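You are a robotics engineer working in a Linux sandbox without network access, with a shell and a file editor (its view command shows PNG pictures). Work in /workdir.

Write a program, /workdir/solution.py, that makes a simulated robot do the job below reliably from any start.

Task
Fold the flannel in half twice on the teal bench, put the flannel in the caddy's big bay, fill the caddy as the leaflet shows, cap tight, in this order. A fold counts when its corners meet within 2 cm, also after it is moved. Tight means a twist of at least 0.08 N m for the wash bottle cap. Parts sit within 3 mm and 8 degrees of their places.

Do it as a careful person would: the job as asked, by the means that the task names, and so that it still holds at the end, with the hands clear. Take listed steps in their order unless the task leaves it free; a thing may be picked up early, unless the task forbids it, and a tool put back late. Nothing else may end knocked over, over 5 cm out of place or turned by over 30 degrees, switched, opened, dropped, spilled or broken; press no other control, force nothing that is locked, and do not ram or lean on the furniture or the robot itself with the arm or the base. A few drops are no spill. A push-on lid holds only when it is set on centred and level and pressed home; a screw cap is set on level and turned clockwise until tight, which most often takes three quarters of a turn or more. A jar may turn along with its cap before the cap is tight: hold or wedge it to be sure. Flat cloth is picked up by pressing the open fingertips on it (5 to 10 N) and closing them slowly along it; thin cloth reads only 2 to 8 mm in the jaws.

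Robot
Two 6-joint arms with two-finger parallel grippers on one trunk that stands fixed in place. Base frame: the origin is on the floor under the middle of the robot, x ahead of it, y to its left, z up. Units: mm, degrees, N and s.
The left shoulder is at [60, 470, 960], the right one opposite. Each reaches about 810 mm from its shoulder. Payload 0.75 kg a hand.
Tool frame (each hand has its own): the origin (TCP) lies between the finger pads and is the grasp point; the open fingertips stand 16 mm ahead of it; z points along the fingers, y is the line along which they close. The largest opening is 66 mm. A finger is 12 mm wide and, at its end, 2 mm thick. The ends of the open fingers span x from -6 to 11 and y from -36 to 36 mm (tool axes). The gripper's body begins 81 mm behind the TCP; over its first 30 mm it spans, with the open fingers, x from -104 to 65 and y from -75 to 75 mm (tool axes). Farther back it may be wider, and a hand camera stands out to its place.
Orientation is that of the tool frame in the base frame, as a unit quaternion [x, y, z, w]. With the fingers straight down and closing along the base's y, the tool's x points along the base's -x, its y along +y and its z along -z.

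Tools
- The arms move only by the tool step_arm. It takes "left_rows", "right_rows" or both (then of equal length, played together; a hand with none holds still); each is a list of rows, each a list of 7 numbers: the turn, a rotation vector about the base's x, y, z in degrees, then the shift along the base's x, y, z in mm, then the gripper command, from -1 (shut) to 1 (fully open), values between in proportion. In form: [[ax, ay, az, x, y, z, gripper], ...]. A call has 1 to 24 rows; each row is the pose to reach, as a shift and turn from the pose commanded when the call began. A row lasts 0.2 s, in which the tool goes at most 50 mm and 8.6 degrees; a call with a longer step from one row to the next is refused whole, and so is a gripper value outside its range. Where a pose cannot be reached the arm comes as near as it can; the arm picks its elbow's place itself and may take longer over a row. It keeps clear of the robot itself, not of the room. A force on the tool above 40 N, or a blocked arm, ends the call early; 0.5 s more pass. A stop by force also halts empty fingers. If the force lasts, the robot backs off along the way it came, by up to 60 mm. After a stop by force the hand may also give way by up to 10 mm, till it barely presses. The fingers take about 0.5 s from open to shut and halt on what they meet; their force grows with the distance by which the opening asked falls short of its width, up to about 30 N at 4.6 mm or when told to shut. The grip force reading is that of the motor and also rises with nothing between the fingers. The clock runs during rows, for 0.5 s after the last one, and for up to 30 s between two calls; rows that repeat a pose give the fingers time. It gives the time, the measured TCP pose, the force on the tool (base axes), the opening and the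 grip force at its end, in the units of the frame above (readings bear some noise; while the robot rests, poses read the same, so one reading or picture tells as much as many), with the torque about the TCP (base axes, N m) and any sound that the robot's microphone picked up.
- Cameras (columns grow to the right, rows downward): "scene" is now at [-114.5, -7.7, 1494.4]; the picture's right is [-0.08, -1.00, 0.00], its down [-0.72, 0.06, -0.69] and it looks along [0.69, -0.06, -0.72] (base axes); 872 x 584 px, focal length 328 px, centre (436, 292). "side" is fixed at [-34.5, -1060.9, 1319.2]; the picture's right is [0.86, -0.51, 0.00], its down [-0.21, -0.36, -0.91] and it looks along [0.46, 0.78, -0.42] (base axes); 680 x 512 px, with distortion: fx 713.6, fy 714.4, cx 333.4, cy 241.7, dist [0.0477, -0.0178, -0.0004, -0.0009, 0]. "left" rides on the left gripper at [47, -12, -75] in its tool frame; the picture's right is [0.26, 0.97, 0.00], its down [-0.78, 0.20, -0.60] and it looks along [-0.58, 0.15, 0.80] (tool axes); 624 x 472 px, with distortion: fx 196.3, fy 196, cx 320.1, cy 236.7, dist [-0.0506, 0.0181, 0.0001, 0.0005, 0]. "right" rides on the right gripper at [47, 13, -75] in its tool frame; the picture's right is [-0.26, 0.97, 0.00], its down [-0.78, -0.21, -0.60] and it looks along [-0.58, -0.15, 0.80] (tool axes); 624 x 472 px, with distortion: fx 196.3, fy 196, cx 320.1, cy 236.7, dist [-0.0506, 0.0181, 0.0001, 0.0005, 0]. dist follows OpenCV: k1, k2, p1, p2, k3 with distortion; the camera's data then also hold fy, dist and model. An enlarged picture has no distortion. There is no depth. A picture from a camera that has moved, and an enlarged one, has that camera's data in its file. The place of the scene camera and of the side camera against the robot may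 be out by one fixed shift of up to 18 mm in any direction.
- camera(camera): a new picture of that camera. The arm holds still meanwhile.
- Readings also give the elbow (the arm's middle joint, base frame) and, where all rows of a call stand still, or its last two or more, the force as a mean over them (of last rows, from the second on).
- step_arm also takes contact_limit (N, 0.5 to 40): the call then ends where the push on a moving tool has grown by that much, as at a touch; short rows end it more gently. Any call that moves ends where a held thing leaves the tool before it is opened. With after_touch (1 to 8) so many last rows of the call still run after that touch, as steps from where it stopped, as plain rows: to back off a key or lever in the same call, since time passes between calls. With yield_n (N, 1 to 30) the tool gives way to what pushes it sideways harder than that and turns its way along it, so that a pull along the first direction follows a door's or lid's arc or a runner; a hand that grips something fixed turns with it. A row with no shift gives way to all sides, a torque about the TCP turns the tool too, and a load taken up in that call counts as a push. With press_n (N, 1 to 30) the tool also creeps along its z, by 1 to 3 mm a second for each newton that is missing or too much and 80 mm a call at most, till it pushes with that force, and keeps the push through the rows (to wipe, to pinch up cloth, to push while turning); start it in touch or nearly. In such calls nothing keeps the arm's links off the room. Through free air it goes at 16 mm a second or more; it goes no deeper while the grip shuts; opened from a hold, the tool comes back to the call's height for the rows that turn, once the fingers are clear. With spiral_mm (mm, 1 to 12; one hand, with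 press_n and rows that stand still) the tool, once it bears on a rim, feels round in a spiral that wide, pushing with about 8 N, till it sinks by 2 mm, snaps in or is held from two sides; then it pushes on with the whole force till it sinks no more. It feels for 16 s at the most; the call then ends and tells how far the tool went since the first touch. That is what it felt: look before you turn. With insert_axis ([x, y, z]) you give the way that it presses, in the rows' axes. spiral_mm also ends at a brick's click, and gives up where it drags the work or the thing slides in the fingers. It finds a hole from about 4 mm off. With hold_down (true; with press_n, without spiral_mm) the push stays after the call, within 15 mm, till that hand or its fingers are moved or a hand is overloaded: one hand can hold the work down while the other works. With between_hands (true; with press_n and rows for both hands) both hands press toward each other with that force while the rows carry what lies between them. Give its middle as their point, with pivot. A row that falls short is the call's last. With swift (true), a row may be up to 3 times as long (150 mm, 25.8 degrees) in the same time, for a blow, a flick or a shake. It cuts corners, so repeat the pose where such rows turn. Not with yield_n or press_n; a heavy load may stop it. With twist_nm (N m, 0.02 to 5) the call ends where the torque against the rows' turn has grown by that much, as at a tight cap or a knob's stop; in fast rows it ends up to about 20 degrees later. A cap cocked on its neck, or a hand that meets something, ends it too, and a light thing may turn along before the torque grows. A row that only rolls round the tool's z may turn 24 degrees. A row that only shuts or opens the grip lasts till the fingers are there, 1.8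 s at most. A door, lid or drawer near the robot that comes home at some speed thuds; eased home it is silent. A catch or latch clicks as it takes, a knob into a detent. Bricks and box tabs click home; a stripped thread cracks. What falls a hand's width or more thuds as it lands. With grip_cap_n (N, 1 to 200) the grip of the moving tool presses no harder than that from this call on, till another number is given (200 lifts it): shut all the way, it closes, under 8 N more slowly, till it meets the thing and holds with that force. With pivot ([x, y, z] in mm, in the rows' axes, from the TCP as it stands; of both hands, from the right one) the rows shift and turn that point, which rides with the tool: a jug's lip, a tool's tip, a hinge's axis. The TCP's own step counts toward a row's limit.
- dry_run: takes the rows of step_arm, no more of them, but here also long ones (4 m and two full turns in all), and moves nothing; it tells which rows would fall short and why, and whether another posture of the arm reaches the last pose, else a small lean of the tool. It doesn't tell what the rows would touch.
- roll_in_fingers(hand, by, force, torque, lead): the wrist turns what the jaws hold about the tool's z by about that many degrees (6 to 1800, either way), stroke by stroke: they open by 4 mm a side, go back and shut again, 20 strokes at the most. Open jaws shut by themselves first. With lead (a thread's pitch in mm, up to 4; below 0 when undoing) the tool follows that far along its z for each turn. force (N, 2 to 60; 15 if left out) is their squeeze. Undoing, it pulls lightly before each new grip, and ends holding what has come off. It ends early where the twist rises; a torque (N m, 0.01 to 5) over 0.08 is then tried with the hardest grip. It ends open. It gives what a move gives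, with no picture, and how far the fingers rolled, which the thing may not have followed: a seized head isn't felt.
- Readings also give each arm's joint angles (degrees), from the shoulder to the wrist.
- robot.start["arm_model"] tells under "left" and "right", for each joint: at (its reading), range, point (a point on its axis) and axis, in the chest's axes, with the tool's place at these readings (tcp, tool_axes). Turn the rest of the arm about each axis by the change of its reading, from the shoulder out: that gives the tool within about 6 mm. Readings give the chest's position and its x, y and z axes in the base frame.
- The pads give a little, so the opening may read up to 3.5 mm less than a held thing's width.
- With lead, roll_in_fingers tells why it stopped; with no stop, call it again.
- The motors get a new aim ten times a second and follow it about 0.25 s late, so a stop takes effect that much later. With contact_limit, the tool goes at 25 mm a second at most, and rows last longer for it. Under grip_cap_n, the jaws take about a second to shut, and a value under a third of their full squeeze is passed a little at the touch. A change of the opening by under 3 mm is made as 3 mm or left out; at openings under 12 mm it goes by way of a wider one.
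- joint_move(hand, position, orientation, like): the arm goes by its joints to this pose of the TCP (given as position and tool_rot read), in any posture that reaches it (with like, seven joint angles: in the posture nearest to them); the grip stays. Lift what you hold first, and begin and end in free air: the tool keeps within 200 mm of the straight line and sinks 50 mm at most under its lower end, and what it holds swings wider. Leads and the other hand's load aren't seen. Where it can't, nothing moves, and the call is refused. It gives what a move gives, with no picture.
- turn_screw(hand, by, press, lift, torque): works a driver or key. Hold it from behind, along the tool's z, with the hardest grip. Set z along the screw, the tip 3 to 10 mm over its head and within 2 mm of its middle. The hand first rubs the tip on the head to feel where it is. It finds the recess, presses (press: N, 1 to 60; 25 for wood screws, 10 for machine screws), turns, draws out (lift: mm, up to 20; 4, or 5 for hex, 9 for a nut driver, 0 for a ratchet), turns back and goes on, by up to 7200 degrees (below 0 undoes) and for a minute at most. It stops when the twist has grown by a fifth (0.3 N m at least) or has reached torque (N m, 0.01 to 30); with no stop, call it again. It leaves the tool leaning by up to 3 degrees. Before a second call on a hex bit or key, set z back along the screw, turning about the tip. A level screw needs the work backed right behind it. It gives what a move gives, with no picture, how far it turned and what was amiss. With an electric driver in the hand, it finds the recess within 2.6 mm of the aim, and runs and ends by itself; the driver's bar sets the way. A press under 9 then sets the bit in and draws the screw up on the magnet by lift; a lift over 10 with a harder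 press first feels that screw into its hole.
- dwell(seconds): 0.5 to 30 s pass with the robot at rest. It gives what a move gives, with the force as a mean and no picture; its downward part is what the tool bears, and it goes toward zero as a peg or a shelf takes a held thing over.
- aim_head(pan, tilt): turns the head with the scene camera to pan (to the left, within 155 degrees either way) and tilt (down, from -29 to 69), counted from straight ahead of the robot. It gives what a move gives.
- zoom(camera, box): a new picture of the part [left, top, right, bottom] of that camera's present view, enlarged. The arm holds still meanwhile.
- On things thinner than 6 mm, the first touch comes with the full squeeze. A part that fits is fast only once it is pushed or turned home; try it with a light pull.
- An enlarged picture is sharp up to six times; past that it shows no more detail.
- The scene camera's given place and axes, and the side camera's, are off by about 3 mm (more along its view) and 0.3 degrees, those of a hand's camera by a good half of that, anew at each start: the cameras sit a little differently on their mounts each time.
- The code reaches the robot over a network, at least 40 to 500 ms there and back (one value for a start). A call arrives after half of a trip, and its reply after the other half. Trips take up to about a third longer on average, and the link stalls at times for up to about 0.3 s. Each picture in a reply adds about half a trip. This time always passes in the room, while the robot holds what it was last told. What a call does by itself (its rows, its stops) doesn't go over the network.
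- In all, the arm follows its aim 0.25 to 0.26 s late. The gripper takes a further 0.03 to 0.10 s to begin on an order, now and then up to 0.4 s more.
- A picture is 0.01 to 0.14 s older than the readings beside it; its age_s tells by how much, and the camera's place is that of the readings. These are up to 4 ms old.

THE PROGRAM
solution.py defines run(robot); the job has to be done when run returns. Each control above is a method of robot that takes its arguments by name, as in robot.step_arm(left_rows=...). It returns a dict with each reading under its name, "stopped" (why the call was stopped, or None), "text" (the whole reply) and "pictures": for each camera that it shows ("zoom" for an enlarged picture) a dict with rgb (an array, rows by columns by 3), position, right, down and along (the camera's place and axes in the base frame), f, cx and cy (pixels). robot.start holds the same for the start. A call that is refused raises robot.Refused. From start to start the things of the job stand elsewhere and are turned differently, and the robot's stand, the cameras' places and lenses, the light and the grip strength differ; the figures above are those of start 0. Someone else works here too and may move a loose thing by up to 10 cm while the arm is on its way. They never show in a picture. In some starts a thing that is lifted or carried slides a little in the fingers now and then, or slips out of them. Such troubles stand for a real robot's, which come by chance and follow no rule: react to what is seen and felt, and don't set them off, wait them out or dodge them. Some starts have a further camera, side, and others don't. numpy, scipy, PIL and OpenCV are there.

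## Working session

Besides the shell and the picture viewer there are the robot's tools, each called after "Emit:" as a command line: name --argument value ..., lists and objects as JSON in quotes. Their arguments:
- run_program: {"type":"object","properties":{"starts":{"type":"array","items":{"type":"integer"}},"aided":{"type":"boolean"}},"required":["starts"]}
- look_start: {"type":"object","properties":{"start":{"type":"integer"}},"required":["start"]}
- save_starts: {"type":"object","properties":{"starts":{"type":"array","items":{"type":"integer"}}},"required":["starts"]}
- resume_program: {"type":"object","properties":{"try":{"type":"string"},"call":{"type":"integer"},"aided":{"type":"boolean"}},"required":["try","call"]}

Start 0 reads:
clock: 0.0
left_position: [282.4, 62.3, 1065.1]
left_tool_rot: [0.003, 1.0, 0.01, -0.005]
left_wrist_force: [0.1, 0.1, -0.4]
left_wrist_torque: [0.04, 0.01, -0.01]
left_width: 65.9
left_grasp_force: 0.1
left_joint angles: [61.4, 23.4, 0.0, 56.5, 0.1, 101.5, 61.0]
left_elbow: [143.0, 318.2, 1211.9]
right_position: [285.8, -753.6, 1040.5]
right_tool_rot: [0.002, 1.0, 0.01, -0.009]
right_wrist_force: [-0.2, 0.5, -0.3]
right_wrist_torque: [0.01, 0.0, 0.0]
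right_width: 65.9
right_grasp_force: 0.1
right_joint angles: [-51.4, 1.8, 0.0, 91.7, -0.1, 88.2, -51.2]
right_elbow: [102.8, -523.9, 1258.0]
chest position: [-0.1, 0.0, 960.2]
chest axes: [[1.0, -0.0004, 0.0], [0.0004, 1.0, 0.0], [0.0, 0.0, 1.0]]
head pan, tilt: [-4.8, 46.2]
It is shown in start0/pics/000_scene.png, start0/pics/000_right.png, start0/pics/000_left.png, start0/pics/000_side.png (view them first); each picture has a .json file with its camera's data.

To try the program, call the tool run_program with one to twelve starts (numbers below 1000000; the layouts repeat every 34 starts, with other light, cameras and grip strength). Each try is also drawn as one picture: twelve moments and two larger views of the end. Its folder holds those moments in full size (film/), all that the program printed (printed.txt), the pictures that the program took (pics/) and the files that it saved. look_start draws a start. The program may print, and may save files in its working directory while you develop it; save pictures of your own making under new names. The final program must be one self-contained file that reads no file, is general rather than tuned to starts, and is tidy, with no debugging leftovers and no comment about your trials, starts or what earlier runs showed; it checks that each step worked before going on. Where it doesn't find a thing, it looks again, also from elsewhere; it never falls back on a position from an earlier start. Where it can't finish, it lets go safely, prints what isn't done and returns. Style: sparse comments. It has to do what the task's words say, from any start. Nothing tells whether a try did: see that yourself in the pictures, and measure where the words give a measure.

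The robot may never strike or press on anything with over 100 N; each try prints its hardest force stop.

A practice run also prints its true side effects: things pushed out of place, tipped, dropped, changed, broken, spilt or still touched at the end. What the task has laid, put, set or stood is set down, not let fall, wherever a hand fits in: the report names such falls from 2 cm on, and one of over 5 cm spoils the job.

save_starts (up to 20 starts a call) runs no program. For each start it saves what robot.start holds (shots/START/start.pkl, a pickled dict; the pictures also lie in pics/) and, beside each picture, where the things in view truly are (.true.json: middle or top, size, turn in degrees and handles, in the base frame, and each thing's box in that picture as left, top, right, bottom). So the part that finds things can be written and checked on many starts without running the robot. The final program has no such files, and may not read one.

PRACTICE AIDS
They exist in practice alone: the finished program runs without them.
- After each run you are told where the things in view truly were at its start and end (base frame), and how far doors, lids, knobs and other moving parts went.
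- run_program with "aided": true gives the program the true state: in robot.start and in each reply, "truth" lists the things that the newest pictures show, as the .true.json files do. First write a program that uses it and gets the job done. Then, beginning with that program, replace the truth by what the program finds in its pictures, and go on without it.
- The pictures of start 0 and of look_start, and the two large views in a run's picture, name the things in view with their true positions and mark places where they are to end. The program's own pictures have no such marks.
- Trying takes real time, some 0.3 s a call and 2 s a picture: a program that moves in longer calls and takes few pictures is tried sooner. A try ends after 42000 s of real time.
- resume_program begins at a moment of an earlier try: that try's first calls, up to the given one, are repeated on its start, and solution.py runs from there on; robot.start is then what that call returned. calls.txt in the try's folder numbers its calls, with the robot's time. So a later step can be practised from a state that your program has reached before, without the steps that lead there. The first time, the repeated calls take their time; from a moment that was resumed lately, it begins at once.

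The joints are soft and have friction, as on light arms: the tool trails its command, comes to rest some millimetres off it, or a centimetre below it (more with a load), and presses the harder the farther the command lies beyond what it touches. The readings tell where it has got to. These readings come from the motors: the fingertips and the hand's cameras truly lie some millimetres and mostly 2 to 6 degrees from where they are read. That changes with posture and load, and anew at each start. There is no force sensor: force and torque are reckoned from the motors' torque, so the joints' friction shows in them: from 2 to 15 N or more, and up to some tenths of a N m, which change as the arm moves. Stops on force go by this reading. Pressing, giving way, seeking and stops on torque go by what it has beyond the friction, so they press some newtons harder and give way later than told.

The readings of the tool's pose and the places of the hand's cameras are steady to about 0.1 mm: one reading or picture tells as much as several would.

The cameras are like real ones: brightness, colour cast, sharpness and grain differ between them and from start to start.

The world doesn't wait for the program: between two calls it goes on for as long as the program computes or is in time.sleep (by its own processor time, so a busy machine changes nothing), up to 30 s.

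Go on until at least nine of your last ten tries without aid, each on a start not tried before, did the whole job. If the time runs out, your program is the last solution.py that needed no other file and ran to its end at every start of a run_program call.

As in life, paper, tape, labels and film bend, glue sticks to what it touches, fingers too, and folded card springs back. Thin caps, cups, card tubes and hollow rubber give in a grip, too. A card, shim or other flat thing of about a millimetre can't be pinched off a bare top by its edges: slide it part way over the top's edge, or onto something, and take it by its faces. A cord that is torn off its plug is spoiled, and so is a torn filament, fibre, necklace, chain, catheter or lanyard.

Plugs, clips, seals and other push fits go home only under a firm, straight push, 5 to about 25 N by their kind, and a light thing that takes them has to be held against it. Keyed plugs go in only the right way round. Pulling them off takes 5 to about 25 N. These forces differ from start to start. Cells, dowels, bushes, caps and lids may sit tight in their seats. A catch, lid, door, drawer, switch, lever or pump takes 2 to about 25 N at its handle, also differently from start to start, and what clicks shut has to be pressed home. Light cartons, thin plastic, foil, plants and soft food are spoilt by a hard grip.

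```bash
cd /workdir && ls -laR . | head -50 && cat start0/pics/*.json | head -200; nproc; free -g; python3 -V; pip list 2>/dev/null
```

```text
.:
total 16
drwxr-xr-x  4 agent agent 4096 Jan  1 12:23 .
drwxr-xr-x 22 root  root  4096 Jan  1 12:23 ..
drwxr-xr-x  2 agent agent 4096 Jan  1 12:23 pics
drwxr-xr-x  3 agent agent 4096 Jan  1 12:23 start0

./pics:
total 8
drwxr-xr-x 2 agent agent 4096 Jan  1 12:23 .
drwxr-xr-x 4 agent agent 4096 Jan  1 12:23 ..

./start0:
total 12
drwxr-xr-x 3 agent agent 4096 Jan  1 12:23 .
drwxr-xr-x 4 agent agent 4096 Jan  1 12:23 ..
drwxr-xr-x 2 agent agent 4096 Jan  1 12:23 pics

./start0/pics:
total 2000
drwxr-xr-x 2 agent agent   4096 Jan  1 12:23 .
drwxr-xr-x 3 agent agent   4096 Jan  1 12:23 ..
-rw-r--r-- 1 agent agent    273 Jan  1  1970 000_left.json
-rw-r--r-- 1 agent agent 433737 Jan  1  1970 000_left.png
-rw-r--r-- 1 agent agent    276 Jan  1  1970 000_right.json
-rw-r--r-- 1 agent agent 315393 Jan  1  1970 000_right.png
-rw-r--r-- 1 agent agent    197 Jan  1  1970 000_scene.json
-rw-r--r-- 1 agent agent 704531 Jan  1  1970 000_scene.png
-rw-r--r-- 1 agent agent    274 Jan  1  1970 000_side.json
-rw-r--r-- 1 agent agent 560598 Jan  1  1970 000_side.png
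{"position": [236.5, 49.0, 1140.5], "right": [-0.2496, 0.9681, 0.0211], "down": [0.7829, 0.1889, 0.5928], "along": [0.5698, 0.1644, -0.8051], "f": 196.3, "cx": 320.1, "cy": 236.7, "fy": 196.0, "dist": [-0.0506, 0.0181, 0.0001, 0.0005, 0], "model": "radial", "age_s": 0.048}{"position": [239.9, -743.1, 1116.8], "right": [0.2607, 0.9653, 0.0157], "down": [0.7843, -0.2213, 0.5795], "along": [0.5628, -0.1388, -0.8148], "f": 196.3, "cx": 320.1, "cy": 236.7, "fy": 196.0, "dist": [-0.0506, 0.0181, 0.0001, 0.0005, 0], "model": "radial", "age_s": 0.051}{"position": [-114.5, -7.7, 1494.4], "right": [-0.0839, -0.9965, 0.0], "down": [-0.7189, 0.0606, -0.6925], "along": [0.6901, -0.0581, -0.7214], "f": 328.5, "cx": 436.0, "cy": 292.0, "age_s": 0.031}{"position": [-34.5, -1060.9, 1319.2], "right": [0.8619, -0.5071, 0.0], "down": [-0.213, -0.362, -0.9075], "along": [0.4602, 0.7822, -0.42], "f": 713.6, "cx": 333.4, "cy": 241.7, "fy": 714.4, "dist": [0.0477, -0.0178, -0.0004, -0.0009, 0], "model": "radial", "age_s": 0.042}2
               total        used        free      shared  buff/cache   available
Mem:               3           0           3           0           0           3
Swap:              0           0           0
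Python 3.13.15
```

View /workdir/start0/pics/000_scene.png

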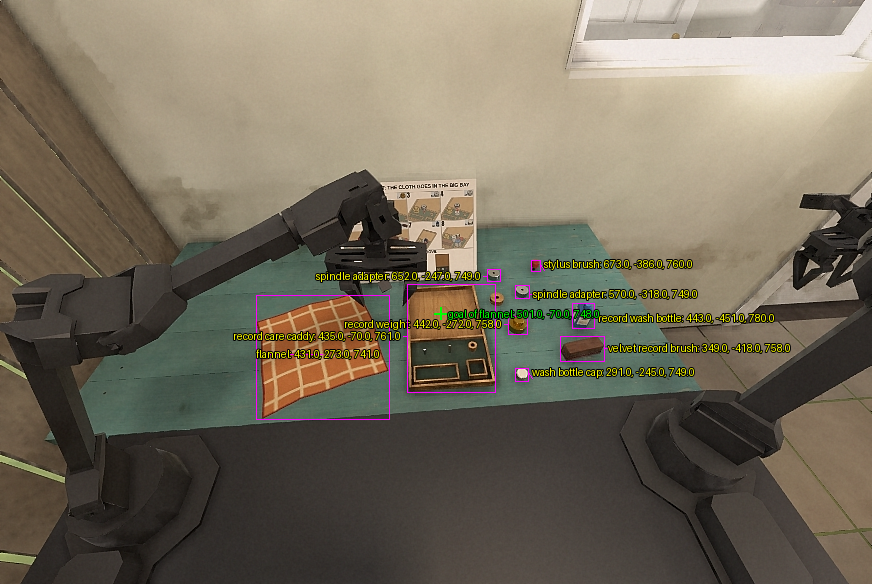

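View /workdir/start0/pics/000_right.png

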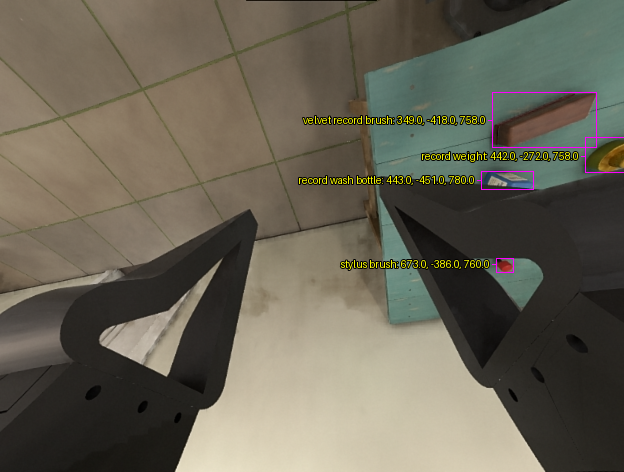

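View /workdir/start0/pics/000_left.png

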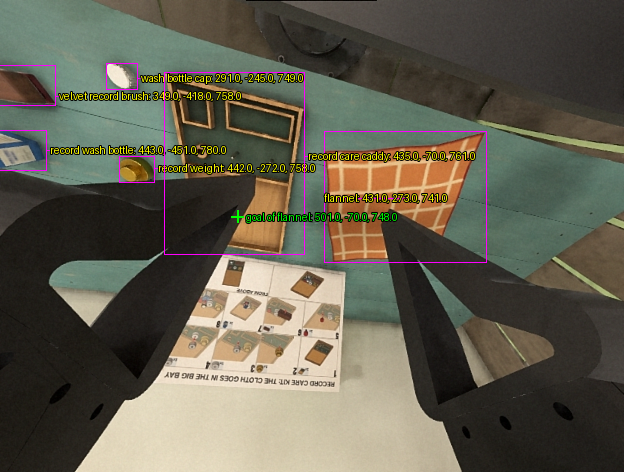

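View /workdir/start0/pics/000_side.png

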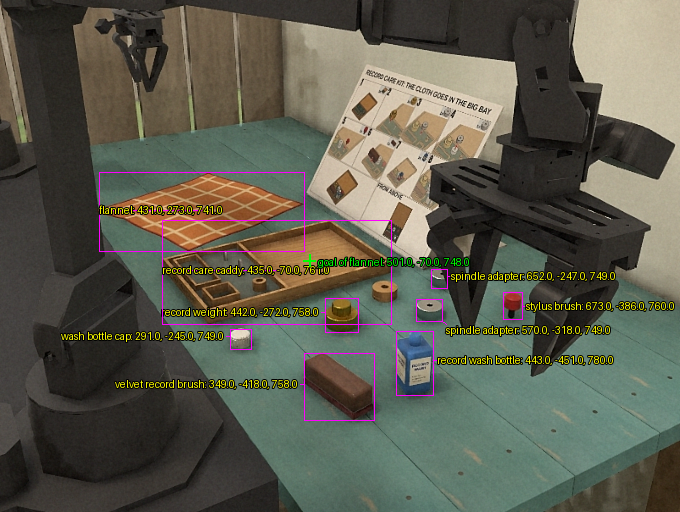

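Emit:
save_starts --starts '[0,1,2,3,4,5,6,7,8,9,10,11,12,13,14,15,16,17,18,19]'

```text
shots/0: start.pkl, pics/000_scene.true.json, pics/000_right.true.json, pics/000_left.true.json, pics/000_side.true.json
shots/1: start.pkl, pics/000_scene.true.json, pics/000_right.true.json, pics/000_left.true.json, pics/000_side.true.json
shots/2: start.pkl, pics/000_scene.true.json, pics/000_right.true.json, pics/000_left.true.json, pics/000_side.true.json
shots/3: start.pkl, pics/000_scene.true.json, pics/000_right.true.json, pics/000_left.true.json, pics/000_side.true.json
shots/4: start.pkl, pics/000_scene.true.json, pics/000_right.true.json, pics/000_left.true.json, pics/000_side.true.json
shots/5: start.pkl, pics/000_scene.true.json, pics/000_right.true.json, pics/000_left.true.json, pics/000_side.true.json
shots/6: start.pkl, pics/000_scene.true.json, pics/000_right.true.json, pics/000_left.true.json, pics/000_side.true.json
shots/7: start.pkl, pics/000_scene.true.json, pics/000_right.true.json, pics/000_left.true.json, pics/000_side.true.json
shots/8: start.pkl, pics/000_scene.true.json, pics/000_right.true.json, pics/000_left.true.json, pics/000_side.true.json
shots/9: start.pkl, pics/000_scene.true.json, pics/000_right.true.json, pics/000_left.true.json, pics/000_side.true.json
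shots/10: start.pkl, pics/000_scene.true.json, pics/000_right.true.json, pics/000_left.true.json, pics/000_side.true.json
shots/11: start.pkl, pics/000_scene.true.json, pics/000_right.true.json, pics/000_left.true.json, pics/000_side.true.json
shots/12: start.pkl, pics/000_scene.true.json, pics/000_right.true.json, pics/000_left.true.json, pics/000_side.true.json
shots/13: start.pkl, pics/000_scene.true.json, pics/000_right.true.json, pics/000_left.true.json, pics/000_side.true.json
shots/14: start.pkl, pics/000_scene.true.json, pics/000_right.true.json, pics/000_left.true.json, pics/000_side.true.json
shots/15: start.pkl, pics/000_scene.true.json, pics/000_right.true.json, pics/000_left.true.json, pics/000_side.true.json
shots/16: start.pkl, pics/000_scene.true.json, pics/000_right.true.json, pics/000_left.true.json, pics/000_side.true.json
shots/17: start.pkl, pics/000_scene.true.json, pics/000_right.true.json, pics/000_left.true.json, pics/000_side.true.json
shots/18: start.pkl, pics/000_scene.true.json, pics/000_right.true.json, pics/000_left.true.json, pics/000_side.true.json
shots/19: start.pkl, pics/000_scene.true.json, pics/000_right.true.json, pics/000_left.true.json, pics/000_side.true.json
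```

Emit:
look_start --start 1

```text
clock: 0.0
left_position: [269.7, 107.2, 1066.5]
left_tool_rot: [0.002, 1.0, 0.009, -0.005]
left_wrist_force: [0.5, 0.8, -0.4]
left_wrist_torque: [0.01, -0.03, 0.06]
left_width: 65.9
left_grasp_force: 0.0
left_joint angles: [60.0, 12.8, 0.0, 72.1, 0.1, 96.4, 59.8]
left_elbow: [122.0, 362.1, 1239.0]
right_position: [363.0, -205.1, 993.2]
right_tool_rot: [-0.002, 1.0, -0.007, -0.008]
right_wrist_force: [0.6, -0.7, -0.3]
right_wrist_torque: [0.01, -0.02, 0.0]
right_width: 65.9
right_grasp_force: 0.0
right_joint angles: [41.2, 10.1, 0.0, 89.8, 0.0, 81.3, 40.9]
right_elbow: [143.8, -396.8, 1245.0]
chest position: [0.0, -0.2, 960.0]
chest axes: [[1.0, -0.0004, 0.0], [0.0004, 1.0, 0.0], [0.0, 0.0, 1.0]]
head pan, tilt: [-9.9, 56.0]
pictures: runs/002_start1/pics/000_scene.png, runs/002_start1/pics/000_right.png, runs/002_start1/pics/000_left.png, runs/002_start1/pics/000_side.png
```

Emit:
save_starts --starts '[20,21,22,23,24,25,26,27,28,29,30,31,32,33]'

```text
shots/20: start.pkl, pics/000_scene.true.json, pics/000_right.true.json, pics/000_left.true.json, pics/000_side.true.json
shots/21: start.pkl, pics/000_scene.true.json, pics/000_right.true.json, pics/000_left.true.json, pics/000_side.true.json
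shots/22: start.pkl, pics/000_scene.true.json, pics/000_right.true.json, pics/000_left.true.json, pics/000_side.true.json
shots/23: start.pkl, pics/000_scene.true.json, pics/000_right.true.json, pics/000_left.true.json, pics/000_side.true.json
shots/24: start.pkl, pics/000_scene.true.json, pics/000_right.true.json, pics/000_left.true.json, pics/000_side.true.json
shots/25: start.pkl, pics/000_scene.true.json, pics/000_right.true.json, pics/000_left.true.json, pics/000_side.true.json
shots/26: start.pkl, pics/000_scene.true.json, pics/000_right.true.json, pics/000_left.true.json, pics/000_side.true.json
shots/27: start.pkl, pics/000_scene.true.json, pics/000_right.true.json, pics/000_left.true.json, pics/000_side.true.json
shots/28: start.pkl, pics/000_scene.true.json, pics/000_right.true.json, pics/000_left.true.json, pics/000_side.true.json
shots/29: start.pkl, pics/000_scene.true.json, pics/000_right.true.json, pics/000_left.true.json, pics/000_side.true.json
shots/30: start.pkl, pics/000_scene.true.json, pics/000_right.true.json, pics/000_left.true.json, pics/000_side.true.json
shots/31: start.pkl, pics/000_scene.true.json, pics/000_right.true.json, pics/000_left.true.json, pics/000_side.true.json
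shots/32: start.pkl, pics/000_scene.true.json, pics/000_right.true.json, pics/000_left.true.json, pics/000_side.true.json
shots/33: start.pkl, pics/000_scene.true.json, pics/000_right.true.json, pics/000_left.true.json, pics/000_side.true.json
```

```bash
cd /workdir && ls . shots/0 shots/0/pics runs; cat shots/0/pics/000_scene.true.json; python3 -c "
import pickle
d=pickle.load(open('shots/0/start.pkl','rb'))
for k,v in d.items():
    if k=='pictures':
        for c,p in v.items(): print(c,{a:(b.shape if a=='rgb' else b) for a,b in p.items()})
    else: print(k,':',v)
"; python3 -c "
import numpy, scipy, cv2, PIL; print(numpy.__version__, scipy.__version__, cv2.__version__, PIL.__version__)"; python3 -c "import matplotlib; print(matplotlib.__version__)"; which gcc g++ cc
```

```text
.:
pics
runs
shots
start0

runs:
002_start1

shots/0:
pics
start.pkl

shots/0/pics:
000_left.json
000_left.png
000_left.true.json
000_right.json
000_right.png
000_right.true.json
000_scene.json
000_scene.png
000_scene.true.json
000_side.json
000_side.png
000_side.true.json
{"time_s": 0.0, "things": [{"name": "flannel", "centre": [431.0, 273.0, 741.0], "corners": [[333.0, 84.0, 741.0], [621.0, 180.0, 741.0], [519.0, 465.0, 743.0], [231.0, 368.0, 741.0]], "top_z": 744.0, "own_corners": [[231.0, 368.0, 741.0], [333.0, 84.0, 741.0], [621.0, 180.0, 741.0], [519.0, 465.0, 743.0]], "lies_open": 1.0, "box": [256, 295, 389, 419]}, {"name": "teal bench", "top": [570.0, 80.0, 740.0], "size": [1480.0, 680.0], "yaw": -90.0}, {"name": "caddy's big bay", "top": [501.0, -70.0, 748.0], "size": [192.0, 184.0], "yaw": -90.0}, {"name": "velvet record brush", "centre": [349.0, -418.0, 758.0], "size": [100.0, 34.0, 36.0], "yaw": -81.0, "tilt": 0, "foot_top_z": [740.0, 776.0], "box": [560, 336, 604, 361]}, {"name":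 "record wash bottle", "centre": [443.0, -451.0, 780.0], "size": [36.0, 36.0, 80.0], "yaw": 168.0, "tilt": 0, "foot_top_z": [740.0, 820.0], "box": [572, 303, 594, 328]}, {"name": "record weight", "centre": [442.0, -272.0, 758.0], "size": [48.0, 48.0, 36.0], "yaw": -60.0, "tilt": 0, "foot_top_z": [740.0, 776.0], "box": [508, 316, 527, 334]}, {"name": "spindle adapter", "centre": [570.0, -318.0, 749.0], "size": [38.0, 38.0, 18.0], "yaw": 134.0, "tilt": 0, "foot_top_z": [740.0, 758.0], "box": [515, 285, 529, 298]}, {"name": "spindle adapter", "centre": [652.0, -247.0, 749.0], "size": [38.0, 38.0, 18.0], "yaw": -53.0, "tilt": 0, "foot_top_z": [740.0, 758.0], "box": [487, 269, 500, 281]}, {"name": "stylus brush", "centre": [673.0, -386.0, 760.0], "size": [25.0, 25.0, 40.0], "yaw": -169.0, "tilt": 0, "foot_top_z": [740.0, 780.0], "box": [531, 260, 540, 271]}, {"name": "wash bottle cap", "centre": [291.0, -245.0, 749.0], "size": [27.0, 27.0, 18.0], "yaw": -62.0, "tilt": 0, "foot_top_z": [740.0, 758.0], "box": [515, 368, 528, 381]}, {"name": "record care caddy", "centre": [435.0, -70.0, 761.0], "size": [206.0, 330.0, 43.0], "yaw": -90.0, "tilt": 0, "foot_top_z": [740.0, 783.0], "box": [407, 284, 495, 392]}]}stopped : None
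text : clock: 0.0
left_position: [282.4, 62.3, 1065.1]
left_tool_rot: [0.003, 1.0, 0.01, -0.005]
left_wrist_force: [0.1, 0.1, -0.4]
left_wrist_torque: [0.04, 0.01, -0.01]
left_width: 65.9
left_grasp_force: 0.1
left_joint angles: [61.4, 23.4, 0.0, 56.5, 0.1, 101.5, 61.0]
left_elbow: [143.0, 318.2, 1211.9]
right_position: [285.8, -753.6, 1040.5]
right_tool_rot: [0.002, 1.0, 0.01, -0.009]
right_wrist_force: [-0.2, 0.5, -0.3]
right_wrist_torque: [0.01, 0.0, 0.0]
right_width: 65.9
right_grasp_force: 0.1
right_joint angles: [-51.4, 1.8, 0.0, 91.7, -0.1, 88.2, -51.2]
right_elbow: [102.8, -523.9, 1258.0]
chest position: [-0.1, 0.0, 960.2]
chest axes: [[1.0, -0.0004, 0.0], [0.0004, 1.0, 0.0], [0.0, 0.0, 1.0]]
head pan, tilt: [-4.8, 46.2]
clock : 0.0
left_position : [282.4, 62.3, 1065.1]
left_tool_rot : [0.003, 1.0, 0.01, -0.005]
left_wrist_force : [0.1, 0.1, -0.4]
left_wrist_torque : [0.04, 0.01, -0.01]
left_width : 65.9
left_grasp_force : 0.1
left_joint angles : [61.4, 23.4, 0.0, 56.5, 0.1, 101.5, 61.0]
left_elbow : [143.0, 318.2, 1211.9]
right_position : [285.8, -753.6, 1040.5]
right_tool_rot : [0.002, 1.0, 0.01, -0.009]
right_wrist_force : [-0.2, 0.5, -0.3]
right_wrist_torque : [0.01, 0.0, 0.0]
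right_width : 65.9
right_grasp_force : 0.1
right_joint angles : [-51.4, 1.8, 0.0, 91.7, -0.1, 88.2, -51.2]
right_elbow : [102.8, -523.9, 1258.0]
chest position : [-0.1, 0.0, 960.2]
chest axes : [[1.0, -0.0004, 0.0], [0.0004, 1.0, 0.0], [0.0, 0.0, 1.0]]
head pan, tilt : [-4.8, 46.2]
scene {'position': array([-114.5,   -7.7, 1494.4]), 'right': array([-0.0839, -0.9965,  0.    ]), 'down': array([-0.7189,  0.0606, -0.6925]), 'along': array([ 0.6901, -0.0581, -0.7214]), 'f': 328.5, 'cx': 436.0, 'cy': 292.0, 'age_s': 0.031, 'rgb': (584, 872, 3)}
right {'position': array([ 239.9, -743.1, 1116.8]), 'right': array([0.2607, 0.9653, 0.0157]), 'down': array([ 0.7843, -0.2213,  0.5795]), 'along': array([ 0.5628, -0.1388, -0.8148]), 'f': 196.3, 'cx': 320.1, 'cy': 236.7, 'fy': 196.0, 'dist': array([-0.0506,  0.0181,  0.0001,  0.0005,  0.    ]), 'model': 'radial', 'age_s': 0.051, 'rgb': (472, 624, 3)}
left {'position': array([ 236.5,   49. , 1140.5]), 'right': array([-0.2496,  0.9681,  0.0211]), 'down': array([0.7829, 0.1889, 0.5928]), 'along': array([ 0.5698,  0.1644, -0.8051]), 'f': 196.3, 'cx': 320.1, 'cy': 236.7, 'fy': 196.0, 'dist': array([-0.0506,  0.0181,  0.0001,  0.0005,  0.    ]), 'model': 'radial', 'age_s': 0.048, 'rgb': (472, 624, 3)}
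side {'position': array([  -34.5, -1060.9,  1319.2]), 'right': array([ 0.8619, -0.5071,  0.    ]), 'down': array([-0.213 , -0.362 , -0.9075]), 'along': array([ 0.4602,  0.7822, -0.42  ]), 'f': 713.6, 'cx': 333.4, 'cy': 241.7, 'fy': 714.4, 'dist': array([ 0.0477, -0.0178, -0.0004, -0.0009,  0.    ]), 'model': 'radial', 'age_s': 0.042, 'rgb': (512, 680, 3)}
arm_model : {'left': {'at': [61.36, 23.36, 0.0, 56.46, 0.07, 101.49, 61.0], 'range': [[-175.0, 175.0], [-104.0, 70.0], [0.0, 0.0], [2.0, 178.0], [-175.0, 175.0], [-105.0, 126.0], [-175.0, 175.0]], 'point': [[60.0, 470.0, -48.1], [60.0, 470.0, 0.0], [60.0, 470.0, 0.0], [143.2, 317.6, 251.8], [237.6, 144.9, 287.1], [284.7, 58.5, 304.8], [283.5, 60.5, 200.1]], 'axis': [[0.0, 0.0, -1.0], [0.8777, 0.4793, 0.0], [0.0, 0.0, 0.0], [0.8777, 0.4793, 0.0], [-0.4717, 0.8639, -0.1767], [0.8778, 0.4791, -0.0011], [0.012, -0.0196, 0.9997]], 'slides': [False, False, False, False, False, False, False], 'tcp': [282.4, 62.4, 105.1], 'tool_axes': [[-0.9999, 0.0056, 0.0113], [0.0058, 0.9998, 0.0196], [-0.0112, 0.0196, -0.9997]]}, 'right': {'at': [-51.41, 1.77, 0.0, 91.66, -0.08, 88.16, -51.24], 'range': [[-175.0, 175.0], [-104.0, 70.0], [0.0, 0.0], [2.0, 178.0], [-175.0, 175.0], [-105.0, 126.0], [-175.0, 175.0]], 'point': [[60.0, -470.0, -48.0], [60.0, -470.0, 0.0], [60.0, -470.0, 0.0], [102.9, -523.8, 298.0], [227.4, -679.8, 286.0], [289.7, -757.8, 280.1], [287.8, -755.7, 175.4]], 'axis': [[0.0, 0.0, 1.0], [0.7816, 0.6237, 0.0], [0.0, 0.0, 0.0], [0.7816, 0.6237, 0.0], [0.6226, -0.7802, -0.0599], [0.7816, 0.6238, -0.0014], [-0.0184, 0.0208, -0.9996]], 'slides': [False, False, False, False, False, False, False], 'tcp': [286.1, -753.7, 80.4], 'tool_axes': [[-0.9998, 0.0035, 0.0177], [0.0039, 0.9998, 0.0208], [-0.0176, 0.0208, -0.9996]]}}
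2.3.5 1.16.1 4.12.0 12.3.0Traceback (most recent call last):
  File "<string>", line 1, in <module>
    import matplotlib; print(matplotlib.__version__)
    ^^^^^^^^^^^^^^^^^
ModuleNotFoundError: No module named 'matplotlib'
which: no gcc in (/usr/local/sbin:/usr/local/bin:/usr/sbin:/usr/bin:/sbin:/bin)
which: no g++ in (/usr/local/sbin:/usr/local/bin:/usr/sbin:/usr/bin:/sbin:/bin)
which: no cc in (/usr/local/sbin:/usr/local/bin:/usr/sbin:/usr/bin:/sbin:/bin)
```

```bash
cd /workdir && mkdir -p tmp && cat > tools_m.py <<'E'
import cv2, numpy as np, sys
def montage(ims, cols, labels=None, scale=1):
    h=max(i.shape[0] for i in ims); w=max(i.shape[1] for i in ims)
    rows=(len(ims)+cols-1)//cols
    M=np.zeros((rows*h,cols*w,3),np.uint8)
    for k,i in enumerate(ims):
        if i.ndim==2: i=cv2.cvtColor(i,cv2.COLOR_GRAY2BGR)
        i=i.copy()
        if labels is not None: cv2.putText(i,str(labels[k]),(4,16),0,0.55,(0,255,255),2)
        M[k//cols*h:k//cols*h+i.shape[0],k%cols*w:k%cols*w+i.shape[1]]=i
    if scale!=1: M=cv2.resize(M,None,fx=scale,fy=scale,interpolation=cv2.INTER_AREA)
    return M
E
python3 -c "
from tools_m import *
for j in range(3):
    ks=list(range(j*12,min(34,j*12+12)))
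    ims=[cv2.imread(f'shots/{k}/pics/000_scene.png') for k in ks]
    cv2.imwrite(f'tmp/m{j}.png',montage(ims,3,ks,0.75))
"
python3 - <<'E'
import json,pickle
for k in range(34):
    d=pickle.load(open(f'/workdir/shots/{k}/start.pkl','rb'))
    T={}
    for c in d['pictures']:
        t=json.load(open(f'/workdir/shots/{k}/pics/000_{c}.true.json'))
        for th in t['things']:
            T[(th['name'],tuple(th.get('centre',th.get('top',[]))))]=th
    print('==',k,list(d['pictures']),d['left_position'],d['right_position'],d['head pan, tilt'],d['chest position'], d['pictures']['scene']['f'], d['pictures']['left']['f'], d['pictures']['scene']['rgb'].shape, d['pictures']['left']['rgb'].shape)
    if k<8:
      for (n,c),th in sorted(T.items()):
        print('   ',n,c,th.get('size'),th.get('yaw'),th.get('corners',''))
E
```

```text
== 0 ['scene', 'right', 'left', 'side'] [282.4, 62.3, 1065.1] [285.8, -753.6, 1040.5] [-4.8, 46.2] [-0.1, 0.0, 960.2] 328.5 196.3 (584, 872, 3) (472, 624, 3)
    caddy's big bay (501.0, -70.0, 748.0) [192.0, 184.0] -90.0 
    flannel (431.0, 273.0, 741.0) None None [[333.0, 84.0, 741.0], [621.0, 180.0, 741.0], [519.0, 465.0, 743.0], [231.0, 368.0, 741.0]]
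    record care caddy (435.0, -70.0, 761.0) [206.0, 330.0, 43.0] -90.0 
    record wash bottle (443.0, -451.0, 780.0) [36.0, 36.0, 80.0] 168.0 
    record weight (442.0, -272.0, 758.0) [48.0, 48.0, 36.0] -60.0 
    spindle adapter (570.0, -318.0, 749.0) [38.0, 38.0, 18.0] 134.0 
    spindle adapter (652.0, -247.0, 749.0) [38.0, 38.0, 18.0] -53.0 
    stylus brush (673.0, -386.0, 760.0) [25.0, 25.0, 40.0] -169.0 
    teal bench (570.0, 80.0, 740.0) [1480.0, 680.0] -90.0 
    velvet record brush (349.0, -418.0, 758.0) [100.0, 34.0, 36.0] -81.0 
    wash bottle cap (291.0, -245.0, 749.0) [27.0, 27.0, 18.0] -62.0 
== 1 ['scene', 'right', 'left', 'side'] [269.7, 107.2, 1066.5] [363.0, -205.1, 993.2] [-9.9, 56.0] [0.0, -0.2, 960.0] 438.4 196.3 (584, 872, 3) (472, 624, 3)
    brush stand (545.0, -185.0, 749.0) [40.0, 40.0, 18.0] 180.0 
    caddy's big bay (501.0, -20.0, 748.0) [192.0, 184.0] -90.0 
    flannel (464.0, 303.0, 741.0) None None [[306.0, 159.0, 741.0], [610.0, 150.0, 741.0], [613.0, 453.0, 743.0], [309.0, 461.0, 741.0]]
    record care caddy (435.0, -20.0, 761.0) [206.0, 330.0, 43.0] -90.0 
    record wash bottle (713.0, -272.0, 780.0) [36.0, 36.0, 80.0] -80.0 
    record weight (364.0, -228.0, 758.0) [48.0, 48.0, 36.0] 132.0 
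    spindle adapter (444.0, -363.0, 749.0) [38.0, 38.0, 18.0] 64.0 
    spindle adapter (470.0, -269.0, 749.0) [38.0, 38.0, 18.0] 37.0 
    stylus brush (531.0, -256.0, 760.0) [25.0, 25.0, 40.0] 161.0 
    teal bench (570.0, 130.0, 740.0) [1480.0, 680.0] -90.0 
    velvet record brush (295.0, -239.0, 758.0) [100.0, 34.0, 36.0] -92.0 
    wash bottle cap (359.0, -161.0, 749.0) [27.0, 27.0, 18.0] -168.0 
== 2 ['scene', 'right', 'left', 'side'] [349.5, 43.8, 981.1] [396.2, -301.6, 1040.4] [-1.4, 60.6] [0.2, -0.0, 960.0] 407.1 196.3 (584, 872, 3) (472, 624, 3)
    brush stand (545.0, -285.0, 749.0) [40.0, 40.0, 18.0] 180.0 
    caddy's big bay (501.0, -120.0, 748.0) [192.0, 184.0] -90.0 
    flannel (479.0, 171.0, 741.0) None None [[347.0, 6.0, 741.0], [647.0, 44.0, 741.0], [602.0, 343.0, 743.0], [301.0, 303.0, 741.0]]
    record care caddy (435.0, -120.0, 761.0) [206.0, 330.0, 43.0] -90.0 
    record wash bottle (564.0, -380.0, 780.0) [36.0, 36.0, 80.0] 85.0 
    record weight (645.0, -340.0, 758.0) [48.0, 48.0, 36.0] 82.0 
    spindle adapter (305.0, -300.0, 749.0) [38.0, 38.0, 18.0] -61.0 
    spindle adapter (351.0, -424.0, 749.0) [38.0, 38.0, 18.0] -62.0 
    stylus brush (466.0, -280.0, 760.0) [25.0, 25.0, 40.0] -121.0 
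    teal bench (570.0, 30.0, 740.0) [1480.0, 680.0] -90.0 
    velvet record brush (469.0, -365.0, 758.0) [100.0, 34.0, 36.0] 143.0 
    wash bottle cap (417.0, -254.0, 749.0) [27.0, 27.0, 18.0] 8.0 
== 3 ['scene', 'right', 'left', 'side'] [273.5, 95.9, 1061.5] [420.2, -294.5, 1024.8] [-8.0, 47.1] [0.0, 0.1, 959.9] 324.8 196.3 (584, 872, 3) (472, 624, 3)
    brush stand (595.0, -235.0, 749.0) [40.0, 40.0, 18.0] 180.0 
    caddy's big bay (551.0, -70.0, 748.0) [192.0, 184.0] -90.0 
    flannel (491.0, 261.0, 741.0) None None [[613.0, 89.0, 741.0], [659.0, 388.0, 743.0], [360.0, 440.0, 741.0], [314.0, 141.0, 741.0]]
    record care caddy (485.0, -70.0, 761.0) [206.0, 330.0, 43.0] -90.0 
    record wash bottle (439.0, -342.0, 780.0) [36.0, 36.0, 80.0] -13.0 
    record weight (504.0, -406.0, 758.0) [48.0, 48.0, 36.0] -84.0 
    spindle adapter (501.0, -245.0, 749.0) [38.0, 38.0, 18.0] -79.0 
    spindle adapter (714.0, -255.0, 749.0) [38.0, 38.0, 18.0] 42.0 
    stylus brush (508.0, -315.0, 760.0) [25.0, 25.0, 40.0] -99.0 
    teal bench (620.0, 80.0, 740.0) [1480.0, 680.0] -90.0 
    velvet record brush (344.0, -290.0, 758.0) [100.0, 34.0, 36.0] 174.0 
    wash bottle cap (394.0, -219.0, 749.0) [27.0, 27.0, 18.0] 13.0 
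== 4 ['scene', 'right', 'left', 'side'] [343.4, 82.7, 1004.7] [388.8, -257.9, 1034.1] [-13.0, 50.2] [0.1, -0.0, 959.8] 372.3 196.3 (584, 872, 3) (472, 624, 3)
    brush stand (595.0, -235.0, 749.0) [40.0, 40.0, 18.0] 180.0 
    caddy's big bay (551.0, -70.0, 748.0) [192.0, 184.0] -90.0 
    flannel (519.0, 258.0, 741.0) None None [[646.0, 89.0, 741.0], [684.0, 389.0, 743.0], [383.0, 433.0, 741.0], [345.0, 134.0, 741.0]]
    record care caddy (485.0, -70.0, 761.0) [206.0, 330.0, 43.0] -90.0 
    record wash bottle (440.0, -266.0, 780.0) [36.0, 36.0, 80.0] 75.0 
    record weight (704.0, -278.0, 758.0) [48.0, 48.0, 36.0] 93.0 
    spindle adapter (324.0, -231.0, 749.0) [38.0, 38.0, 18.0] -134.0 
    spindle adapter (578.0, -318.0, 749.0) [38.0, 38.0, 18.0] -81.0 
    stylus brush (517.0, -269.0, 760.0) [25.0, 25.0, 40.0] 115.0 
    teal bench (620.0, 80.0, 740.0) [1480.0, 680.0] -90.0 
    velvet record brush (380.0, -375.0, 758.0) [100.0, 34.0, 36.0] -107.0 
    wash bottle cap (482.0, -336.0, 749.0) [27.0, 27.0, 18.0] 50.0 
== 5 ['scene', 'right', 'left', 'side'] [352.0, 19.6, 998.7] [308.8, -324.8, 1052.6] [-14.7, 46.6] [-0.1, -0.0, 959.8] 417.1 196.3 (584, 872, 3) (472, 624, 3)
    caddy's big bay (601.0, -170.0, 748.0) [192.0, 184.0] -90.0 
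    flannel (511.0, 173.0, 741.0) None None [[388.0, -1.0, 741.0], [686.0, 56.0, 741.0], [624.0, 352.0, 743.0], [325.0, 294.0, 741.0]]
    record care caddy (535.0, -170.0, 761.0) [206.0, 330.0, 43.0] -90.0 
    record wash bottle (774.0, -379.0, 780.0) [36.0, 36.0, 80.0] -127.0 
    record weight (617.0, -405.0, 758.0) [48.0, 48.0, 36.0] -59.0 
    spindle adapter (484.0, -492.0, 749.0) [38.0, 38.0, 18.0] -58.0 
    spindle adapter (705.0, -390.0, 749.0) [38.0, 38.0, 18.0] -115.0 
    stylus brush (503.0, -429.0, 760.0) [25.0, 25.0, 40.0] -48.0 
    teal bench (670.0, -20.0, 740.0) [1480.0, 680.0] -90.0 
    velvet record brush (376.0, -417.0, 758.0) [100.0, 34.0, 36.0] 109.0 
    wash bottle cap (541.0, -359.0, 749.0) [27.0, 27.0, 18.0] -131.0 
== 6 ['scene', 'right', 'left', 'side'] [280.7, 72.4, 1068.0] [303.0, -182.7, 1077.3] [-8.6, 55.6] [0.1, 0.0, 960.1] 335.8 196.3 (584, 872, 3) (472, 624, 3)
    brush stand (595.0, -235.0, 749.0) [40.0, 40.0, 18.0] 180.0 
    caddy's big bay (551.0, -70.0, 748.0) [192.0, 184.0] -90.0 
    flannel (492.0, 287.0, 741.0) None None [[351.0, 127.0, 741.0], [654.0, 151.0, 741.0], [623.0, 452.0, 743.0], [321.0, 427.0, 741.0]]
    record care caddy (485.0, -70.0, 761.0) [206.0, 330.0, 43.0] -90.0 
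    record wash bottle (409.0, -362.0, 780.0) [36.0, 36.0, 80.0] -19.0 
    record weight (497.0, -355.0, 758.0) [48.0, 48.0, 36.0] 144.0 
    spindle adapter (519.0, -226.0, 749.0) [38.0, 38.0, 18.0] -63.0 
    spindle adapter (686.0, -356.0, 749.0) [38.0, 38.0, 18.0] -48.0 
    stylus brush (657.0, -205.0, 760.0) [25.0, 25.0, 40.0] -172.0 
    teal bench (620.0, 80.0, 740.0) [1480.0, 680.0] -90.0 
    velvet record brush (372.0, -266.0, 758.0) [100.0, 34.0, 36.0] 72.0 
    wash bottle cap (499.0, -288.0, 749.0) [27.0, 27.0, 18.0] -121.0 
== 7 ['scene', 'right', 'left', 'side'] [277.9, 80.5, 1067.2] [350.7, -226.2, 1046.2] [-9.0, 46.6] [0.0, -0.0, 960.0] 377.3 196.3 (584, 872, 3) (472, 624, 3)
    brush stand (495.0, -235.0, 749.0) [40.0, 40.0, 18.0] 180.0 
    caddy's big bay (451.0, -70.0, 748.0) [192.0, 184.0] -90.0 
    flannel (402.0, 266.0, 741.0) None None [[245.0, 121.0, 741.0], [549.0, 115.0, 741.0], [549.0, 417.0, 743.0], [246.0, 423.0, 741.0]]
    record care caddy (385.0, -70.0, 761.0) [206.0, 330.0, 43.0] -90.0 
    record wash bottle (383.0, -223.0, 780.0) [36.0, 36.0, 80.0] -107.0 
    record weight (517.0, -308.0, 758.0) [48.0, 48.0, 36.0] -141.0 
    spindle adapter (320.0, -273.0, 749.0) [38.0, 38.0, 18.0] -163.0 
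    spindle adapter (575.0, -392.0, 749.0) [38.0, 38.0, 18.0] -51.0 
    stylus brush (401.0, -404.0, 760.0) [25.0, 25.0, 40.0] 43.0 
    teal bench (520.0, 80.0, 740.0) [1480.0, 680.0] -90.0 
    velvet record brush (242.0, -269.0, 758.0) [100.0, 34.0, 36.0] -115.0 
    wash bottle cap (670.0, -215.0, 749.0) [27.0, 27.0, 18.0] -3.0 
== 8 ['scene', 'right', 'left', 'side'] [288.9, 14.1, 1077.5] [374.1, -390.5, 1014.6] [-4.6, 44.0] [0.2, -0.1, 959.9] 429.3 196.3 (584, 872, 3) (472, 624, 3)
== 9 ['scene', 'right', 'left', 'side'] [345.3, 74.8, 1008.3] [410.7, -306.8, 988.6] [-1.1, 60.1] [-0.1, 0.1, 959.9] 452.1 196.3 (584, 872, 3) (472, 624, 3)
== 10 ['scene', 'right', 'left', 'side'] [343.1, 82.3, 1022.0] [396.6, -324.1, 1005.0] [0.2, 49.6] [0.1, -0.2, 959.9] 375.1 196.3 (584, 872, 3) (472, 624, 3)
== 11 ['scene', 'right', 'left', 'side'] [341.0, 93.9, 1036.6] [342.7, -239.2, 1042.4] [-14.6, 48.9] [0.2, 0.0, 959.8] 326.8 196.3 (584, 872, 3) (472, 624, 3)
== 12 ['scene', 'right', 'left', 'side'] [327.8, 132.3, 1044.0] [314.9, -159.6, 1049.8] [-9.1, 45.5] [-0.1, 0.1, 960.0] 366.9 196.3 (584, 872, 3) (472, 624, 3)
== 13 ['scene', 'right', 'left', 'side'] [286.4, 38.6, 1043.7] [393.3, -264.7, 1032.8] [-15.5, 61.0] [-0.1, -0.1, 959.9] 361.3 196.3 (584, 872, 3) (472, 624, 3)
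== 14 ['scene', 'right', 'left', 'side'] [287.3, -4.2, 947.3] [360.0, -358.9, 1014.0] [-8.3, 54.1] [0.0, -0.2, 960.1] 377.2 196.3 (584, 872, 3) (472, 624, 3)
== 15 ['scene', 'right', 'left', 'side'] [383.6, 164.1, 979.6] [360.1, -211.5, 1054.4] [-4.9, 60.9] [0.1, -0.0, 960.0] 410.5 196.3 (584, 872, 3) (472, 624, 3)
== 16 ['scene', 'right', 'left', 'side'] [347.8, 56.6, 978.2] [414.6, -328.2, 1050.5] [-7.1, 48.9] [0.0, -0.0, 960.1] 354.0 196.3 (584, 872, 3) (472, 624, 3)
== 17 ['scene', 'right', 'left', 'side'] [344.3, 77.5, 999.3] [348.9, -275.3, 1042.1] [-6.3, 43.6] [0.2, -0.1, 960.1] 429.5 196.3 (584, 872, 3) (472, 624, 3)
== 18 ['scene', 'right', 'left', 'side'] [340.8, 90.6, 996.0] [345.7, -235.2, 1064.7] [0.3, 51.4] [-0.1, -0.1, 960.0] 332.4 196.3 (584, 872, 3) (472, 624, 3)
== 19 ['scene', 'right', 'left', 'side'] [344.5, 77.7, 1008.1] [337.2, -304.6, 1067.1] [0.7, 45.2] [-0.1, -0.0, 960.0] 363.4 196.3 (584, 872, 3) (472, 624, 3)
== 20 ['scene', 'right', 'left', 'side'] [279.8, 74.2, 1065.1] [344.9, -237.0, 1059.5] [-4.9, 59.5] [0.0, 0.1, 960.0] 410.8 196.3 (584, 872, 3) (472, 624, 3)
== 21 ['scene', 'right', 'left', 'side'] [334.4, 114.8, 979.4] [309.4, -732.3, 989.3] [-1.9, 53.6] [0.2, -0.1, 960.1] 380.3 196.3 (584, 872, 3) (472, 624, 3)
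== 22 ['scene', 'right', 'left', 'side'] [326.5, 134.1, 992.1] [304.8, -180.2, 1069.7] [-4.5, 43.8] [0.0, -0.2, 959.9] 365.7 196.3 (584, 872, 3) (472, 624, 3)
== 23 ['scene', 'right', 'left', 'side'] [287.8, 25.4, 1044.9] [329.3, -257.7, 1051.1] [0.3, 46.8] [0.1, 0.0, 959.9] 357.1 196.3 (584, 872, 3) (472, 624, 3)
== 24 ['scene', 'right', 'left', 'side'] [345.8, 72.6, 1026.5] [269.4, -764.3, 974.6] [-1.8, 56.9] [-0.0, -0.0, 960.0] 357.0 196.3 (584, 872, 3) (472, 624, 3)
== 25 ['scene', 'right', 'left', 'side'] [347.6, 59.0, 986.4] [233.1, -782.1, 979.5] [0.8, 48.4] [0.0, -0.1, 959.9] 350.6 196.3 (584, 872, 3) (472, 624, 3)
== 26 ['scene', 'right', 'left', 'side'] [330.8, 125.9, 1030.1] [310.6, -732.0, 1041.2] [-4.9, 56.4] [0.0, -0.1, 960.2] 451.4 196.3 (584, 872, 3) (472, 624, 3)
== 27 ['scene', 'right', 'left', 'side'] [282.7, 60.9, 1041.3] [383.4, -265.4, 1072.7] [1.8, 53.9] [-0.1, -0.1, 960.2] 437.1 196.3 (584, 872, 3) (472, 624, 3)
== 28 ['scene', 'right', 'left', 'side'] [287.6, -2.0, 947.4] [332.4, -341.2, 1019.1] [-17.7, 54.5] [-0.2, 0.0, 959.9] 347.9 196.3 (584, 872, 3) (472, 624, 3)
== 29 ['scene', 'right', 'left', 'side'] [398.2, 123.8, 969.1] [364.0, -204.6, 994.9] [-7.1, 46.3] [0.1, 0.0, 960.2] 368.8 196.3 (584, 872, 3) (472, 624, 3)
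== 30 ['scene', 'right', 'left', 'side'] [346.0, 70.4, 982.2] [458.7, -366.2, 992.2] [-4.3, 48.2] [-0.1, -0.0, 960.0] 434.6 196.3 (584, 872, 3) (472, 624, 3)
== 31 ['scene', 'right', 'left', 'side'] [349.2, 46.2, 974.9] [357.3, -310.0, 1050.6] [5.8, 61.5] [-0.1, -0.1, 959.9] 383.8 196.3 (584, 872, 3) (472, 624, 3)
== 32 ['scene', 'right', 'left', 'side'] [283.8, 57.3, 1063.9] [265.0, -768.9, 1020.7] [-14.2, 64.2] [-0.1, -0.1, 959.9] 329.0 196.3 (584, 872, 3) (472, 624, 3)
== 33 ['scene', 'right', 'left', 'side'] [332.0, 120.4, 1031.0] [350.6, -228.0, 1053.8] [-14.0, 58.6] [-0.1, -0.1, 960.0] 412.0 196.3 (584, 872, 3) (472, 624, 3)
```

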